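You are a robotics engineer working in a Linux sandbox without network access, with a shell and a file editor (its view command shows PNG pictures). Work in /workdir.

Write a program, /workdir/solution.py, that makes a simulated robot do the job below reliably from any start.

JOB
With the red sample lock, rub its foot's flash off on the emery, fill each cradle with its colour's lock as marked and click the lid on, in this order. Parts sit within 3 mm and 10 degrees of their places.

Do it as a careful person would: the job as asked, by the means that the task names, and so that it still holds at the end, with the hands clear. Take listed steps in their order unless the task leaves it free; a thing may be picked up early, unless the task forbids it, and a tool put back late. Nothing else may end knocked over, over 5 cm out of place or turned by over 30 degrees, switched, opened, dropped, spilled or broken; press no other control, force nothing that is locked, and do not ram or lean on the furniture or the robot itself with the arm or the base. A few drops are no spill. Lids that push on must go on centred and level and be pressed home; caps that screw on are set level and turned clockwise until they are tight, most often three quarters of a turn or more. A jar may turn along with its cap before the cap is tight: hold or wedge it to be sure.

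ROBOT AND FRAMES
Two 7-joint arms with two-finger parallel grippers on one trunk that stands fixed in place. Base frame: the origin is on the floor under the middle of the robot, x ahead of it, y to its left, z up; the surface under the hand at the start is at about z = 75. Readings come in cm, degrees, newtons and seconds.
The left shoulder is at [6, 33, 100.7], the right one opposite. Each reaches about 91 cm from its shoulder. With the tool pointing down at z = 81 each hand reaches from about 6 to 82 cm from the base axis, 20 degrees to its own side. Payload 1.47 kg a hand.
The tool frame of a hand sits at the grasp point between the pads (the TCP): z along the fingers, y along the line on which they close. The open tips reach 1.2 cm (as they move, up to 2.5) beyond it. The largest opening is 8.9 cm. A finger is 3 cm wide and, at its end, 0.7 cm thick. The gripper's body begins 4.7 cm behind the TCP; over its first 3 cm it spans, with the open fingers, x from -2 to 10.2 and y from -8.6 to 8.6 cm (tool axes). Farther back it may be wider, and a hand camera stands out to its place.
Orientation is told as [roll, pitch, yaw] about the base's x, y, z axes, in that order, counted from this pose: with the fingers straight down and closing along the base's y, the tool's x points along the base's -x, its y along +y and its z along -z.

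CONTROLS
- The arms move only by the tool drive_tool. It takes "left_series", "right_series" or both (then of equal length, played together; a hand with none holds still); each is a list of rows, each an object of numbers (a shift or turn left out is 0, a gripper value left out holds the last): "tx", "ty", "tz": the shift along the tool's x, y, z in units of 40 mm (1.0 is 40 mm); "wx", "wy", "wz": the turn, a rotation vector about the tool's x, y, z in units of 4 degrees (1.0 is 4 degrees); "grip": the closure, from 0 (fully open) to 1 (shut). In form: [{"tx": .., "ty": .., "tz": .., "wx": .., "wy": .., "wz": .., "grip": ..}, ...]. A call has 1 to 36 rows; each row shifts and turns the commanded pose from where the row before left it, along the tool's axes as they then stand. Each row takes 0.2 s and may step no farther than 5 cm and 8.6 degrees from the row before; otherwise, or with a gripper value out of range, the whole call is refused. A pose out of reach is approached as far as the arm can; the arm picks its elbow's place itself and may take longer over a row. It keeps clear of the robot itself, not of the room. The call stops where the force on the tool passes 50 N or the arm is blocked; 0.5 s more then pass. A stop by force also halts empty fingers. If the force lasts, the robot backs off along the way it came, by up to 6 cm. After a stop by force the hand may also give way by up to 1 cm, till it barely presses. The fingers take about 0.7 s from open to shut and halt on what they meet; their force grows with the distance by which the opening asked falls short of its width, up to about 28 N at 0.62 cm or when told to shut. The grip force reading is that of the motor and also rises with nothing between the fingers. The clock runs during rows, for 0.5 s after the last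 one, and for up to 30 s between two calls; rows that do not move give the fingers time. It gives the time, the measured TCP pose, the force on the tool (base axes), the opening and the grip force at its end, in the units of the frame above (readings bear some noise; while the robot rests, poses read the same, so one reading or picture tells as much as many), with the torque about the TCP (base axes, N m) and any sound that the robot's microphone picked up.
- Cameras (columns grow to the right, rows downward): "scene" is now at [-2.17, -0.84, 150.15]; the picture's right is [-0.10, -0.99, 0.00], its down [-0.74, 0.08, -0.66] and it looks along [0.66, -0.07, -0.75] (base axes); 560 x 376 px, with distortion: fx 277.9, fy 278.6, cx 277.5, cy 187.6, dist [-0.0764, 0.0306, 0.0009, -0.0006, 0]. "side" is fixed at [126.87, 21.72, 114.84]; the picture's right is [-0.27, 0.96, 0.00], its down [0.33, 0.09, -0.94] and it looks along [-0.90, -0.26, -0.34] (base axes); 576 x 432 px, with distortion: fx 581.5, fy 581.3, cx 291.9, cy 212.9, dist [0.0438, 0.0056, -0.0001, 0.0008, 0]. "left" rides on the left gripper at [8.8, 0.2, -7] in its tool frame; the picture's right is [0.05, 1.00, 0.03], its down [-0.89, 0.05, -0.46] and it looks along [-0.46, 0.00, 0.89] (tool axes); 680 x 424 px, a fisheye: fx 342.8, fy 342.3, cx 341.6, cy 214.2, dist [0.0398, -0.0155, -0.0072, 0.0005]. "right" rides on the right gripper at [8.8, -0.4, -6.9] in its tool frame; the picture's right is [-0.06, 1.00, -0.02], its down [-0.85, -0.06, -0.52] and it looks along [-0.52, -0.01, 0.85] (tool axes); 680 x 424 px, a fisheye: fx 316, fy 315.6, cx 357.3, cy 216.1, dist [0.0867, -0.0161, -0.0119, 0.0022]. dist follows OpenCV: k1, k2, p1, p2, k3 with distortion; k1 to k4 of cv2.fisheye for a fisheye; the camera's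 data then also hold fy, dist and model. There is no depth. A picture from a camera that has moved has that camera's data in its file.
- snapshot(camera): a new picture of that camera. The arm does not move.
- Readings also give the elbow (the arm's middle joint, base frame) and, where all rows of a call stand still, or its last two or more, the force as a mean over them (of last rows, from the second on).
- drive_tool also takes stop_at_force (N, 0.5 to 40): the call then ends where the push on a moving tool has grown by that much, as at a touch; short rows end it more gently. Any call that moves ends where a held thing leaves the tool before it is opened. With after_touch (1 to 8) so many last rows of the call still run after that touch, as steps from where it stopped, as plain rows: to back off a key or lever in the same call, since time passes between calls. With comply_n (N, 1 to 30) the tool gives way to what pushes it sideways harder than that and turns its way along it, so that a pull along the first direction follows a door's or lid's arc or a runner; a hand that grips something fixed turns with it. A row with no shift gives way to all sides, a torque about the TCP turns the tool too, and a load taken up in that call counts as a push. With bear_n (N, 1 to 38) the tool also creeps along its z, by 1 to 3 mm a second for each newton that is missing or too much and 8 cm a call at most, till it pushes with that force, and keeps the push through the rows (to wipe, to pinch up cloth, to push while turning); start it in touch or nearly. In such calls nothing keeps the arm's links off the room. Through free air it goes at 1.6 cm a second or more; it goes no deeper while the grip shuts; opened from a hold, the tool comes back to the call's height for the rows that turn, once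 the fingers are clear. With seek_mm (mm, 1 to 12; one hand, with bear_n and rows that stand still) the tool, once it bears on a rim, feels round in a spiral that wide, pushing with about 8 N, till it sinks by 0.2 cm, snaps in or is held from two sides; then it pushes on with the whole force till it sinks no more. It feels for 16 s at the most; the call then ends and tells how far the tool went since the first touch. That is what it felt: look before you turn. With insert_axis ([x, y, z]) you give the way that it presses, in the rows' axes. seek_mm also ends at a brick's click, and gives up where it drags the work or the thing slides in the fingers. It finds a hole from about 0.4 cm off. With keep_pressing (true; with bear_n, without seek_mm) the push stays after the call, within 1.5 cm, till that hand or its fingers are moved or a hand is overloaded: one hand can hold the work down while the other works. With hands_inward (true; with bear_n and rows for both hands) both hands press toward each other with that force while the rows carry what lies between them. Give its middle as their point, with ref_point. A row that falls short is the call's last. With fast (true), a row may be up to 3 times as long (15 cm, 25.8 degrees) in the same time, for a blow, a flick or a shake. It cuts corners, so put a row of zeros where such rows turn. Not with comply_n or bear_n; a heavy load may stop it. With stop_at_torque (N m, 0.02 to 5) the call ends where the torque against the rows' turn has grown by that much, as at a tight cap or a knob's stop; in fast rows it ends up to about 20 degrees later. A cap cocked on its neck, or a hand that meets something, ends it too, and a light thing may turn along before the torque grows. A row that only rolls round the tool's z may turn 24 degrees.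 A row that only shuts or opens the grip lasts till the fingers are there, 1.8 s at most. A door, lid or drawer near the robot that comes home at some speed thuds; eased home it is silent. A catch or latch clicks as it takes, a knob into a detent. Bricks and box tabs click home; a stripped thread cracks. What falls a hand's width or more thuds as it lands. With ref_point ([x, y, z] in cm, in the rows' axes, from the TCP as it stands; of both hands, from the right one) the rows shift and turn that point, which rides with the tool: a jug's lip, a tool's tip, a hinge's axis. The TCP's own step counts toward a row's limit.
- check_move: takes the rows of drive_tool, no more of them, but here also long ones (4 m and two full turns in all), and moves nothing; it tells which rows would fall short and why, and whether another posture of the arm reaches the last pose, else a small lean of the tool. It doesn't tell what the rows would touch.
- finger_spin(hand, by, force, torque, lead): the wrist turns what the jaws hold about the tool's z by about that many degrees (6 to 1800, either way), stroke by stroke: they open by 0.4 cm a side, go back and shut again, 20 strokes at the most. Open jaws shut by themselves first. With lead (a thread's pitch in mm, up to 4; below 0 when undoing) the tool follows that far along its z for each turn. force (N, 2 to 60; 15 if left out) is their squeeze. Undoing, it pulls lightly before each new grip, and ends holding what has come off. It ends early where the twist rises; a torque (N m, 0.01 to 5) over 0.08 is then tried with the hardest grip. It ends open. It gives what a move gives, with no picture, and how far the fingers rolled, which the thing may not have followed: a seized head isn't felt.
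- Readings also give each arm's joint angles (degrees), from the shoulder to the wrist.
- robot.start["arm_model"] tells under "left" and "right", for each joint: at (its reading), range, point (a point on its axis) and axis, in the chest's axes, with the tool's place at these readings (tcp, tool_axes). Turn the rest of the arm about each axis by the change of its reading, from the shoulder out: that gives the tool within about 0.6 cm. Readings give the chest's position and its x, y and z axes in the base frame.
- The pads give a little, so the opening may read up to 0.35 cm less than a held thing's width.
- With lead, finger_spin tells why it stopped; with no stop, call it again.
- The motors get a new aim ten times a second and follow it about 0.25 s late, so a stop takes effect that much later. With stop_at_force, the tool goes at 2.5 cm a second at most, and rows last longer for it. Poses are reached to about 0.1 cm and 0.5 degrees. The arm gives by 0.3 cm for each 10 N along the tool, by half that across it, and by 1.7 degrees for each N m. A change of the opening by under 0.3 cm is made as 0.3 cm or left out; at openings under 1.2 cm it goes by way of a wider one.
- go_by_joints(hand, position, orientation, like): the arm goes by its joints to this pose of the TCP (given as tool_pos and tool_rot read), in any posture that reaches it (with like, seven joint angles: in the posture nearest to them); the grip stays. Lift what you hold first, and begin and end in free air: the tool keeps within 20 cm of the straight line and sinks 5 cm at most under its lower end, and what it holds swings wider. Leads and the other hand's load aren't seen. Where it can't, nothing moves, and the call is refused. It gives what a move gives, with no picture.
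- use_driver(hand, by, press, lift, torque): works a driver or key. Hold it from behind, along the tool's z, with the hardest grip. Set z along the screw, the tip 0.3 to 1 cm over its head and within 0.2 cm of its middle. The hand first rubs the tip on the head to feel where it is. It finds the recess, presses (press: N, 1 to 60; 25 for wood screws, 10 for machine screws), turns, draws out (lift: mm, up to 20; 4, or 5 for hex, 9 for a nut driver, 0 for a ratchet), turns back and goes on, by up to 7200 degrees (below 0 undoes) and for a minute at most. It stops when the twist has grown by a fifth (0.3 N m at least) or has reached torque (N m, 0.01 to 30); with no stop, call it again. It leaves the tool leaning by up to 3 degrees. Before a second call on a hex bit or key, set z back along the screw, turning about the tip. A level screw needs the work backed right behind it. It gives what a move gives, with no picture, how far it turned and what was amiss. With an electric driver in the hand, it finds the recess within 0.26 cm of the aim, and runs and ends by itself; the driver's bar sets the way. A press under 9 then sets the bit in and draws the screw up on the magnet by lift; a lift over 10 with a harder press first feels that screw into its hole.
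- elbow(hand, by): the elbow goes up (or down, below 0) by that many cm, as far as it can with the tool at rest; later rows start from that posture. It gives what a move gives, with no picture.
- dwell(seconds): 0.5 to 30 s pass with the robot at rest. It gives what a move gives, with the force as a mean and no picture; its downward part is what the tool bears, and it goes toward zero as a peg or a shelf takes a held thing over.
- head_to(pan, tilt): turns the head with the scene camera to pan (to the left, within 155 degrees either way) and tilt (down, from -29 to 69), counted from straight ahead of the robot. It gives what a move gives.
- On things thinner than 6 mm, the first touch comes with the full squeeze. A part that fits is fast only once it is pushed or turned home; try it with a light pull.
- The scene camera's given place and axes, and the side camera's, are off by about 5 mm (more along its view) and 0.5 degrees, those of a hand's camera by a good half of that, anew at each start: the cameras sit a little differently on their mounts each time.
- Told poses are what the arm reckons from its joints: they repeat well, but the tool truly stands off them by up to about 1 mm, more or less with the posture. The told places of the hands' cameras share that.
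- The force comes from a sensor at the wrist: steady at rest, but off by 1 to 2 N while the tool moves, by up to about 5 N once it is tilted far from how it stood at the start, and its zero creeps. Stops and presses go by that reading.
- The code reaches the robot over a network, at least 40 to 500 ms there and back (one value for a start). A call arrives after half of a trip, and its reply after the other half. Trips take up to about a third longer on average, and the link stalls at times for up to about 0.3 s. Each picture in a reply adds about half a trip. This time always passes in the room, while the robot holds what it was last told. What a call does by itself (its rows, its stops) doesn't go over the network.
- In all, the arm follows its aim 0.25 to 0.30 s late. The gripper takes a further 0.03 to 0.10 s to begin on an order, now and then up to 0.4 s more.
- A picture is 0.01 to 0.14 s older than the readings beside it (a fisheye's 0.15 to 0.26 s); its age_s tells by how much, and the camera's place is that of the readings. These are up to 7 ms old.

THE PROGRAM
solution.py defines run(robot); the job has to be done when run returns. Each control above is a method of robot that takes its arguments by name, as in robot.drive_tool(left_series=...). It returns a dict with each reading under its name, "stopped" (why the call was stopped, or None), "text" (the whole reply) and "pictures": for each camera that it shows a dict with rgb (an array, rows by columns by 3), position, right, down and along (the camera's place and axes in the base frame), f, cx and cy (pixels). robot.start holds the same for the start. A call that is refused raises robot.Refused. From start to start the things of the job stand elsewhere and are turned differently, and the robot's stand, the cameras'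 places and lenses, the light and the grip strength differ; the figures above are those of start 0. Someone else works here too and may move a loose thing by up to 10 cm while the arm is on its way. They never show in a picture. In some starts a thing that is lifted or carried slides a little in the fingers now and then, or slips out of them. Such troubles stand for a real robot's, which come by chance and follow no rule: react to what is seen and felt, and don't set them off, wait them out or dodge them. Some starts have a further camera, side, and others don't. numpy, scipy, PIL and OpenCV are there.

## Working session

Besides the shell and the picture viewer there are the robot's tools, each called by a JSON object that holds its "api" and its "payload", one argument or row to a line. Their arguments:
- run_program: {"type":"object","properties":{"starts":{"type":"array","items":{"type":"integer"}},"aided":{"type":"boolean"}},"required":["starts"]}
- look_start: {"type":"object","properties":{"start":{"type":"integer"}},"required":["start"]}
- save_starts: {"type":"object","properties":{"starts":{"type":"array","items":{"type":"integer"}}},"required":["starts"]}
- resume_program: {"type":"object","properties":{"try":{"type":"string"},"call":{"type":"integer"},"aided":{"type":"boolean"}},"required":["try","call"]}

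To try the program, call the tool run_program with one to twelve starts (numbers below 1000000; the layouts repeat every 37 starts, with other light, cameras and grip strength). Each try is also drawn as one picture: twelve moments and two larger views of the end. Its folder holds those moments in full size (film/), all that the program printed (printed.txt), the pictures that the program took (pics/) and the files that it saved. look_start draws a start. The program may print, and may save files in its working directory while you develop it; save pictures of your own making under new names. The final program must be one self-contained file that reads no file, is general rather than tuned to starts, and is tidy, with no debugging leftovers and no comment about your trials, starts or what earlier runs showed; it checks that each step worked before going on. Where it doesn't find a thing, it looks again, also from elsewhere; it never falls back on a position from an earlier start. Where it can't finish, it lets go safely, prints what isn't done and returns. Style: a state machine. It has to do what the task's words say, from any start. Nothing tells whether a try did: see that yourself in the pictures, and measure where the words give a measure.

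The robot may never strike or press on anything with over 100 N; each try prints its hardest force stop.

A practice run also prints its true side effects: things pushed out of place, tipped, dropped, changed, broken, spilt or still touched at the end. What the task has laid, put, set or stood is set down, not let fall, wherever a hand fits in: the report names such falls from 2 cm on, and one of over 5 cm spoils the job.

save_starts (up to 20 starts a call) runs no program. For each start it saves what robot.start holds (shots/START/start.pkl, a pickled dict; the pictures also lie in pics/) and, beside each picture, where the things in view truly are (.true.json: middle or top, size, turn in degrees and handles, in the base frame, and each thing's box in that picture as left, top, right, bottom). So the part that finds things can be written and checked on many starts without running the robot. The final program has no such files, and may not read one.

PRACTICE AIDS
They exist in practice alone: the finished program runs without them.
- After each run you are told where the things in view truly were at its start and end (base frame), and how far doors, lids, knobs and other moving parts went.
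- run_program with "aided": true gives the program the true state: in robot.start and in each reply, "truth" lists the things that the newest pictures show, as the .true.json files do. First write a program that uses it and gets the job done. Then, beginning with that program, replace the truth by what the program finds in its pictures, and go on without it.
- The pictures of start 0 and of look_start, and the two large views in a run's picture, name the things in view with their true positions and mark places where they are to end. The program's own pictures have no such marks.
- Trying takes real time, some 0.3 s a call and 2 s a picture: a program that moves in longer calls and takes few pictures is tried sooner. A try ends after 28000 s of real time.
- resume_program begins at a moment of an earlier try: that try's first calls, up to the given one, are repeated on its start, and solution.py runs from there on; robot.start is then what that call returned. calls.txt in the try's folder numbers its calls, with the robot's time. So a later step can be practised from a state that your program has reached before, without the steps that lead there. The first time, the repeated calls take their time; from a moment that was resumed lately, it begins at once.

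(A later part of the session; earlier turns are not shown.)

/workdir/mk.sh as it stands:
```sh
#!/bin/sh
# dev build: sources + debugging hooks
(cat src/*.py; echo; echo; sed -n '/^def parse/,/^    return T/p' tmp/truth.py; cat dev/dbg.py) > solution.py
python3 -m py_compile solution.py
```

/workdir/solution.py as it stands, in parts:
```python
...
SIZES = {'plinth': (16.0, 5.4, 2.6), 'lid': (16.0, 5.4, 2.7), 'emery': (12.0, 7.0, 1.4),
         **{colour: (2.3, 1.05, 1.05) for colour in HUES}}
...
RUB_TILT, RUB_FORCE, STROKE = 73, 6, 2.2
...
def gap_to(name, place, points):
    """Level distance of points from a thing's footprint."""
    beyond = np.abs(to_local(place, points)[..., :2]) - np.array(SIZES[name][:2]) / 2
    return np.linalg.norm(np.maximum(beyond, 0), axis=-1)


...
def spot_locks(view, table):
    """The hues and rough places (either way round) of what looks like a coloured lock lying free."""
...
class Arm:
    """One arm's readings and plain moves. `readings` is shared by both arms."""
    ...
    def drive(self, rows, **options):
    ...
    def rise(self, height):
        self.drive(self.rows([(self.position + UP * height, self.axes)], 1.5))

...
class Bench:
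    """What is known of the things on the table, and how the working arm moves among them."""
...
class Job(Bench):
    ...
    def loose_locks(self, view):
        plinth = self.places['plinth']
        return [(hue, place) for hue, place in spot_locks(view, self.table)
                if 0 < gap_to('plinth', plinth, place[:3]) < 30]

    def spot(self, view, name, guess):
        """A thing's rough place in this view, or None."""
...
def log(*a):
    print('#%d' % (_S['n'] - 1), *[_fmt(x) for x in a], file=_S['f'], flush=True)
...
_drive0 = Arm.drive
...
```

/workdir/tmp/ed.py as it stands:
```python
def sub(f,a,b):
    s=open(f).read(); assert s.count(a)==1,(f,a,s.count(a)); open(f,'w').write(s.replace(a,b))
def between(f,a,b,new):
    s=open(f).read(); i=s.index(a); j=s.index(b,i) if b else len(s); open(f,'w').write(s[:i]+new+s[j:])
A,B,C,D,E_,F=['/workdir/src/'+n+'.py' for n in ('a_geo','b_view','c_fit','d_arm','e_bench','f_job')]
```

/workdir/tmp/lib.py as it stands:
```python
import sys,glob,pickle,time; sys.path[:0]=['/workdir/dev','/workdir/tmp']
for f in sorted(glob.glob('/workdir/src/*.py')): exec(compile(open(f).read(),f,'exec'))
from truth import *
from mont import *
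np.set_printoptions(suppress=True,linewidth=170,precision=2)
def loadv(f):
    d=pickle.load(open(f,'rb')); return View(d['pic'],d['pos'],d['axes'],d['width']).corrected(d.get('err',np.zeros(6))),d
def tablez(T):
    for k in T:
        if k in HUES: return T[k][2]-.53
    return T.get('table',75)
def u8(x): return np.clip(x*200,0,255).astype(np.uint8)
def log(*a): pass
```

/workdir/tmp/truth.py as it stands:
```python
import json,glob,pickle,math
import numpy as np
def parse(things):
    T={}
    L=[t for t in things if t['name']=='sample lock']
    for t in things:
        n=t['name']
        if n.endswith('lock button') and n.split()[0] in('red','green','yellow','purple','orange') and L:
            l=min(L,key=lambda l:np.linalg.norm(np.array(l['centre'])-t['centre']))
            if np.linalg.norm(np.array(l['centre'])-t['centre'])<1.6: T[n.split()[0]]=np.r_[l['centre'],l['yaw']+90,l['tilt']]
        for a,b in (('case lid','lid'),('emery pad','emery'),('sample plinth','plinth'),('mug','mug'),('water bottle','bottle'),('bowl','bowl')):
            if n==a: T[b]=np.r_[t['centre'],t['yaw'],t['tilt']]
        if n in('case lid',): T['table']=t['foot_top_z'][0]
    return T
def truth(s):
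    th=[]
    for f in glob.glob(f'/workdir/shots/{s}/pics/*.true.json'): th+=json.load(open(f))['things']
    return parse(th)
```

```bash
cd /workdir && tail -32 runs/024_start21/log.txt | cut -c1-230; ls -la runs/024_start21/log.txt src/
```

```text
#27 second plinth [-0.02 -0.06 -0.05 -0.00] 0.72
#27 shift1 -0.05
#27 placed red 0.29
#29 fit plinth [45.39 38.49 75.43 -89.13] 0.68
#29 seated red 0.68 0.05
#30 lock orange [33.16 32.53 75.32 101.07] 0.72 0.21
#30 route orange left 7 None
#31 second orange [0.02 -0.03 0.00 0.19] 0.73
#31 ground 0.10
#32 second plinth [0.01 -0.08 -0.10 -0.17] 0.76
#32 FAULT -0.40
#32 shift1 0.35
#32 placed orange 0.49
#34 fit plinth [45.43 38.45 75.40 -89.18] 0.62
#34 seated red 0.60 0.05
#34 seated orange 0.14 0.40
#35 second plinth [-0.02 0.03 -0.03 0.01] 0.74
#35 seated2 orange 0.36 -0.30
#35 ground -0.06
#35 SETBACK review the orange did not sit right
#35 CALL None | stopped in row 8 (left hand): the force on the tool changed by as much as was asked; the commanded pose now lies on the row's line, as far along as the tool got [33.35 31.88 79.90] 1.32
#35 SETBACK recover something is in the way
#35 CALL None | stopped in row 8 (left hand): the force on the tool changed by as much as was asked; the commanded pose now lies on the row's line, as far along as the tool got [33.31 31.82 79.89] 1.32
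#35 SETBACK recover something is in the way
#35 CALL None | stopped in row 8 (left hand): the force on the tool changed by as much as was asked; the commanded pose now lies on the row's line, as far along as the tool got [33.36 31.81 79.89] 1.36
#35 SETBACK recover something is in the way
#35 CALL None | stopped in row 8 (left hand): the force on the tool changed by as much as was asked; the commanded pose now lies on the row's line, as far along as the tool got [33.28 31.79 79.88] 1.41
#35 SETBACK recover something is in the way
#35 CALL None | stopped in row 8 (left hand): the force on the tool changed by as much as was asked; the commanded pose now lies on the row's line, as far along as the tool got [33.32 31.81 79.87] 1.41
#35 SETBACK recover something is in the way
#35 CALL None | stopped in row 8 (left hand): the force on the tool changed by as much as was asked; the commanded pose now lies on the row's line, as far along as the tool got [33.36 31.81 79.87] 1.41
#35 SETBACK finish something is in the way
-rw-r--r-- 1 agent agent 3604 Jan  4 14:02 runs/024_start21/log.txt

src/:
total 88
drwxr-xr-x  2 agent agent  4096 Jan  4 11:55 .
drwxr-xr-x 10 agent agent  4096 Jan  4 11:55 ..
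-rw-r--r--  1 agent agent  3175 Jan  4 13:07 a_geo.py
-rw-r--r--  1 agent agent 14051 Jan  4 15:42 b_view.py
-rw-r--r--  1 agent agent  6917 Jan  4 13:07 c_fit.py
-rw-r--r--  1 agent agent  8644 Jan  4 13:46 d_arm.py
-rw-r--r--  1 agent agent 13294 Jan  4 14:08 e_bench.py
-rw-r--r--  1 agent agent 22650 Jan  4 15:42 f_job.py
```

```bash
cd /workdir && python3 - <<'E'
exec(open('tmp/ed.py').read())
between(F,'    def loose_locks','    def spot(','''    def loose_locks(self, view):
        """The locks in this view that lie on the table round the plinth, or have fallen on the emery."""
        def on_emery(place):
            return 'emery' in self.places and gap_to('emery', self.places['emery'], place[:3]) == 0

        locks = [lock for lock in spot_locks(view, self.table) if not on_emery(lock[1])]
        if self.worktop is not None:
            locks += [lock for lock in spot_locks(view, self.table + SIZES['emery'][2]) if on_emery(lock[1])]
        return [(hue, place) for hue, place in locks if 0 < gap_to('plinth', self.places['plinth'], place[:3]) < 30]

''')
E
cat > dev/fault2.py <<'E'

# ---- fault injection: things slip out
_c = {'bear': 0, 'carry': 0, 'lid': 0}
def _slip(arm, w):
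    log('FAULT slip', arm.position)
    _drive0(arm, [{'grip': 1 - w / 8.89}]); 
def _shut(arm):
    _drive0(arm, [{'grip': 1.0}])
_bear0 = Arm.bear
def _bear(self, rows, force, **o):
    if force == RUB_FORCE:
        _c['bear'] += 1
        if _c['bear'] == 2:
            self.rise(0.8); _slip(self, 2.5); self.drive([{'ty': 0.3}]); self.rise(1.5); _shut(self); return {}
    return _bear0(self, rows, force, **o)
Arm.bear = _bear
_carry0 = Bench.carry
def _carry(self, place, height):
    if self.step == self.fill:
        _c['carry'] += 1
        if _c['carry'] in (2, 4): _slip(self.arm, 2.0); _shut(self.arm)
    if self.held[0] == 'lid':
        _c['lid'] += 1
        if _c['lid'] == 1: _slip(self.arm, 6.2); _shut(self.arm)
    return _carry0(self, place, height)
Bench.carry = _carry
E
./mk.sh; cat dev/fault2.py >> solution.py
```

```text
(no output)
```

{"api": "run_program", "payload": {
  "starts": [52,58,48],
  "aided": true
}}

```text
start 52: the program ran to its end; ended at 742 s after 310 calls; force stops 0; side effects: none; picture: runs/029_start52/film.png
truly, at the start (base frame, cm): sample lock middle [33.7, 51.7, 75.4], turned -60.0 degrees; sample lock middle [35.0, 33.8, 75.4], turned -74.0 degrees; sample lock middle [39.6, 24.8, 75.4], turned 165.0 degrees; sample lock middle [41.5, 47.8, 75.4], turned -85.0 degrees; sample lock middle [39.0, 51.5, 75.4], turned -21.0 degrees; case lid middle [43.8, 13.0, 76.2], turned -109.0 degrees; mug middle [60.5, 1.5, 79.7], turned -86.0 degrees; lid middle [74.9, 1.8, 95.9], turned 124.0 degrees; orange lock button middle [39.4, 52.6, 75.4], slid to -0.0 (shut 0.0, open 0.4); purple lock button middle [42.7, 47.9, 75.4], slid to -0.0 (shut 0.0, open 0.4); red lock button middle [34.6, 52.2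, 75.4], slid to -0.0 (shut 0.0, open 0.4); emery pad middle [48.4, 57.5, 75.6], turned -94.0 degrees; yellow lock button middle [39.4, 23.7, 75.4], slid to -0.0 (shut 0.0, open 0.4); water bottle middle [74.9, 1.8, 85.5], turned 124.0 degrees; sample plinth middle [49.7, 38.9, 75.8], turned -97.0 degrees; green lock button middle [36.1, 34.1, 75.4], slid to -0.0 (shut 0.0, open 0.4)
truly, at the end (base frame, cm): sample lock middle [50.9, 59.4, 77.1], turned 25.0 degrees; sample lock middle [35.0, 33.8, 75.4], turned -74.0 degrees; sample lock middle [39.6, 24.8, 75.4], turned 165.0 degrees; sample lock middle [41.5, 47.8, 75.4], turned -85.0 degrees; sample lock middle [39.0, 51.5, 75.4], turned -21.0 degrees; case lid middle [43.8, 13.0, 76.2], turned -109.0 degrees; orange lock button middle [39.4, 52.6, 75.4], slid to -0.0 (shut 0.0, open 0.4); green lock button middle [36.1, 34.1, 75.4], slid to -0.0 (shut 0.0, open 0.4); purple lock button middle [42.7, 47.9, 75.4], slid to -0.0 (shut 0.0, open 0.4); sample plinth middle [49.7, 38.9, 75.8], turned -97.0 degrees; red lock button middle [50.9, 59.4, 78.2], slid to -0.0 (shut 0.0, open 0.4); emery pad middle [48.4, 57.5, 75.6], turned -94.0 degrees; yellow lock button middle [39.4, 23.7, 75.4], slid to -0.0 (shut 0.0, open 0.4); springless cord lock middle [60.5, 47.7, 75.4], turned 69.0 degrees; cord lock button middle [60.9, 48.8, 75.4], slid to -0.0 (shut 0.0, open 0.4)
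truly, parts that move: orange lock button slides from 0 (shut) to 4 (open) mm: -0 at the start, -0 to -0 on the way, -0 at the end; purple lock button slides from 0 (shut) to 4 (open) mm: -0 at the start, -0 to -0 on the way, -0 at the end; red lock button slides from 0 (shut) to 4 (open) mm: -0 at the start, -0 to -0 on the way, -0 at the end; yellow lock button slides from 0 (shut) to 4 (open) mm: -0 at the start, -0 to -0 on the way, -0 at the end; green lock button slides from 0 (shut) to 4 (open) mm: -0 at the start, -0 to -0 on the way, -0 at the end; cord lock button slides from 0 (shut) to 4 (open) mm: -0 at the start, -0 to -0 on the way, -0 at the end
rub: the red is not in the hand
rub: the red is not to be seen
rub: the red is not to be seen
rub: the red is not to be seen
rub: the red is not to be seen
rub: the red is not to be seen
Not done: rubbing the red lock's flash off, filling the red cradle, filling the orange cradle, filling the yellow cradle, filling the green cradle, filling the purple cradle, clicking the lid on

start 58: the program ran to its end; ended at 1099 s after 618 calls; force stops 0; side effects: none; picture: runs/029_start58/film.png
truly, at the start (base frame, cm): sample lock middle [31.0, 38.8, 75.9], turned -26.0 degrees; sample lock middle [36.4, 40.0, 75.9], turned -40.0 degrees; sample lock middle [40.3, 23.4, 75.9], turned -172.0 degrees; sample lock middle [34.5, 43.5, 75.9], turned -80.0 degrees; sample lock middle [33.2, 32.2, 75.9], turned 11.0 degrees; case lid middle [45.7, 11.1, 76.7], turned -23.0 degrees; purple lock button middle [35.6, 43.7, 75.9], slid to -0.0 (shut 0.0, open 0.4); green lock button middle [37.1, 40.9, 75.9], slid to -0.0 (shut 0.0, open 0.4); red lock button middle [31.5, 39.8, 75.9], slid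 to -0.0 (shut 0.0, open 0.4); orange lock button middle [33.0, 33.3, 75.9], slid to -0.0 (shut 0.0, open 0.4); sample plinth middle [45.3, 38.4, 76.3], turned -89.0 degrees; mug middle [60.1, 0.0, 80.2], turned -105.0 degrees; lid middle [72.0, -4.4, 96.4], turned 111.0 degrees; emery pad middle [50.9, 52.0, 76.1], turned -135.0 degrees; yellow lock button middle [40.5, 22.3, 75.9], slid to -0.0 (shut 0.0, open 0.4); water bottle middle [72.0, -4.4, 86.0], turned 111.0 degrees
truly, at the end (base frame, cm): sample lock middle [46.4, 38.4, 77.4], turned -89.0 degrees; sample lock middle [46.2, 44.0, 77.4], turned 91.0 degrees; sample lock middle [46.3, 41.2, 77.4], turned 92.0 degrees; sample lock middle [46.6, 35.6, 77.4], turned 92.0 degrees; sample lock middle [46.5, 32.7, 77.4], turned 91.0 degrees; case lid middle [45.5, 38.4, 77.1], turned 91.0 degrees; green lock button middle [45.1, 44.0, 77.4], slid to -0.0 (shut 0.0, open 0.4); yellow lock button middle [45.2, 41.2, 77.4], slid to -0.0 (shut 0.0, open 0.4); red lock button middle [45.3, 38.4, 77.4], slid to -0.0 (shut 0.0, open 0.4); purple lock button middle [45.4, 35.6, 77.4], slid to -0.0 (shut 0.0, open 0.4); sample plinth middle [45.5, 38.4, 76.3], turned -89.0 degrees; orange lock button middle [45.4, 32.7, 77.4], slid to -0.0 (shut 0.0, open 0.4); emery pad middle [50.9, 52.0, 76.1], turned -135.0 degrees; springless cord lock middle [57.8, 45.3, 75.9], turned 67.0 degrees; cord lock button middle [58.3, 46.4, 75.9], slid to -0.0 (shut 0.0, open 0.4); cord lock button middle [59.8, 41.9, 75.9], slid to -0.0 (shut 0.0, open 0.4)
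truly, parts that move: purple lock button slides from 0 (shut) to 4 (open) mm: -0 at the start, -0 to -0 on the way, -0 at the end; green lock button slides from 0 (shut) to 4 (open) mm: -0 at the start, -0 to -0 on the way, -0 at the end; red lock button slides from 0 (shut) to 4 (open) mm: -0 at the start, -0 to -0 on the way, -0 at the end; orange lock button slides from 0 (shut) to 4 (open) mm: -0 at the start, -0 to -0 on the way, -0 at the end; yellow lock button slides from 0 (shut) to 4 (open) mm: -0 at the start, -0 to -0 on the way, -0 at the end; cord lock button slides from 0 (shut) to 4 (open) mm: -0 at the start, -0 to -0 on the way, -0 at the end
rub: the red is not in the hand
fill: the purple is not in the hand
fill: the yellow is not in the hand
cover: the lid is not in the hand

start 48: the program ran to its end; ended at 175 s after 95 calls; force stops 0; side effects: none; picture: runs/029_start48/film.png
truly, at the start (base frame, cm): sample lock middle [71.9, 24.0, 74.6], turned -58.0 degrees; sample lock middle [65.8, 9.9, 74.6], turned -88.0 degrees; sample lock middle [59.6, 1.8, 74.6], turned 155.0 degrees; sample lock middle [73.2, 18.6, 74.6], turned -121.0 degrees; sample lock middle [68.9, 13.5, 74.6], turned -27.0 degrees; case lid middle [55.5, -10.8, 75.4], turned -30.0 degrees; yellow lock button middle [59.1, 0.8, 74.6], slid to -0.0 (shut 0.0, open 0.4); mug middle [57.0, -34.4, 78.7], turned -145.0 degrees; lid middle [64.2, -42.3, 95.0], turned 99.0 degrees; green lock button middle [66.9, 9.9, 74.6], slid to -0.0 (shut 0.0, open 0.4); water bottle middle [64.2, -42.3, 84.7], turned 99.0 degrees; sample plinth middle [73.4, 4.5, 75.0], turned -123.0 degrees; bowl middle [73.1, -32.0, 76.2], turned 39.0 degrees; cord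 lock button middle [79.5, -9.8, 74.6], slid to -0.0 (shut 0.0, open 0.4); orange lock button middle [69.4, 14.5, 74.6], slid to -0.0 (shut 0.0, open 0.4); cord lock middle [80.7, -9.8, 74.6], turned 1.0 degrees
truly, at the end (base frame, cm): sample lock middle [88.5, 20.7, 76.0], turned 16.0 degrees; sample lock middle [65.8, 9.9, 74.6], turned -88.0 degrees; sample lock middle [59.6, 1.8, 74.6], turned 155.0 degrees; sample lock middle [73.2, 18.6, 74.6], turned -121.0 degrees; sample lock middle [68.9, 13.5, 74.6], turned -27.0 degrees; case lid middle [55.5, -10.8, 75.4], turned -30.0 degrees; lid middle [64.2, -42.3, 95.0], turned 99.0 degrees; mug middle [57.0, -34.4, 78.7], turned -145.0 degrees; water bottle middle [64.2, -42.3, 84.7], turned 99.0 degrees
truly, parts that move: yellow lock button slides from 0 (shut) to 4 (open) mm: -0 at the start, -0 to -0 on the way, -0 at the end; green lock button slides from 0 (shut) to 4 (open) mm: -0 at the start, -0 to -0 on the way, -0 at the end; cord lock button slides from 0 (shut) to 4 (open) mm: -0 at the start, -0 to -0 on the way, -0 at the end; orange lock button slides from 0 (shut) to 4 (open) mm: -0 at the start, -0 to -0 on the way, -0 at the end; purple lock button slides from 0 (shut) to 4 (open) mm: -0 at the start, -0 to -0 on the way, -0 at the end; red lock button slides from 0 (shut) to 4 (open) mm: -0 at the start, -0 to -0 on the way, -0 at the end
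rub: the red is not in the hand
rub: no way to carry the red
rub: no way to carry the red
rub: no way to carry the red
rub: no way to carry the red
rub: no way to carry the red
Not done: rubbing the red lock's flash off, filling the red cradle, filling the orange cradle, filling the yellow cradle, filling the green cradle, filling the purple cradle, clicking the lid on
```

```bash
cd /workdir && ./mk.sh; cat tmp/sum.py; df -h /workdir | tail -1; du -sh runs
```

```text
exec(open('/workdir/tmp/lib.py').read())
import re
O=['green','yellow','red','purple','orange']
for r in sum([sorted(glob.glob('/workdir/runs/%s*'%a),key=lambda r:int(r.split('start')[1])) for a in sys.argv[1:]],[]):
    out=[]
    for l in open(r+'/log.txt'):
        w=l.split()
        if w[1] in('SETBACK','MOVED','inhand','lid','seek','lidtop','lidend','table'): out.append(l.strip()[:120].replace('.00',''))
        elif w[1]=='CALL': out.append(' '.join(w[:3]+w[10:18]))
        elif w[1] in('flash','rub','shift1','press'): out.append(w[1][0]+w[2])
    print(r.split('/')[-1],'; '.join(out)[:1800],'\n')
/dev/vda        252G  6.1G   76G   8% /
4.6G	runs
```

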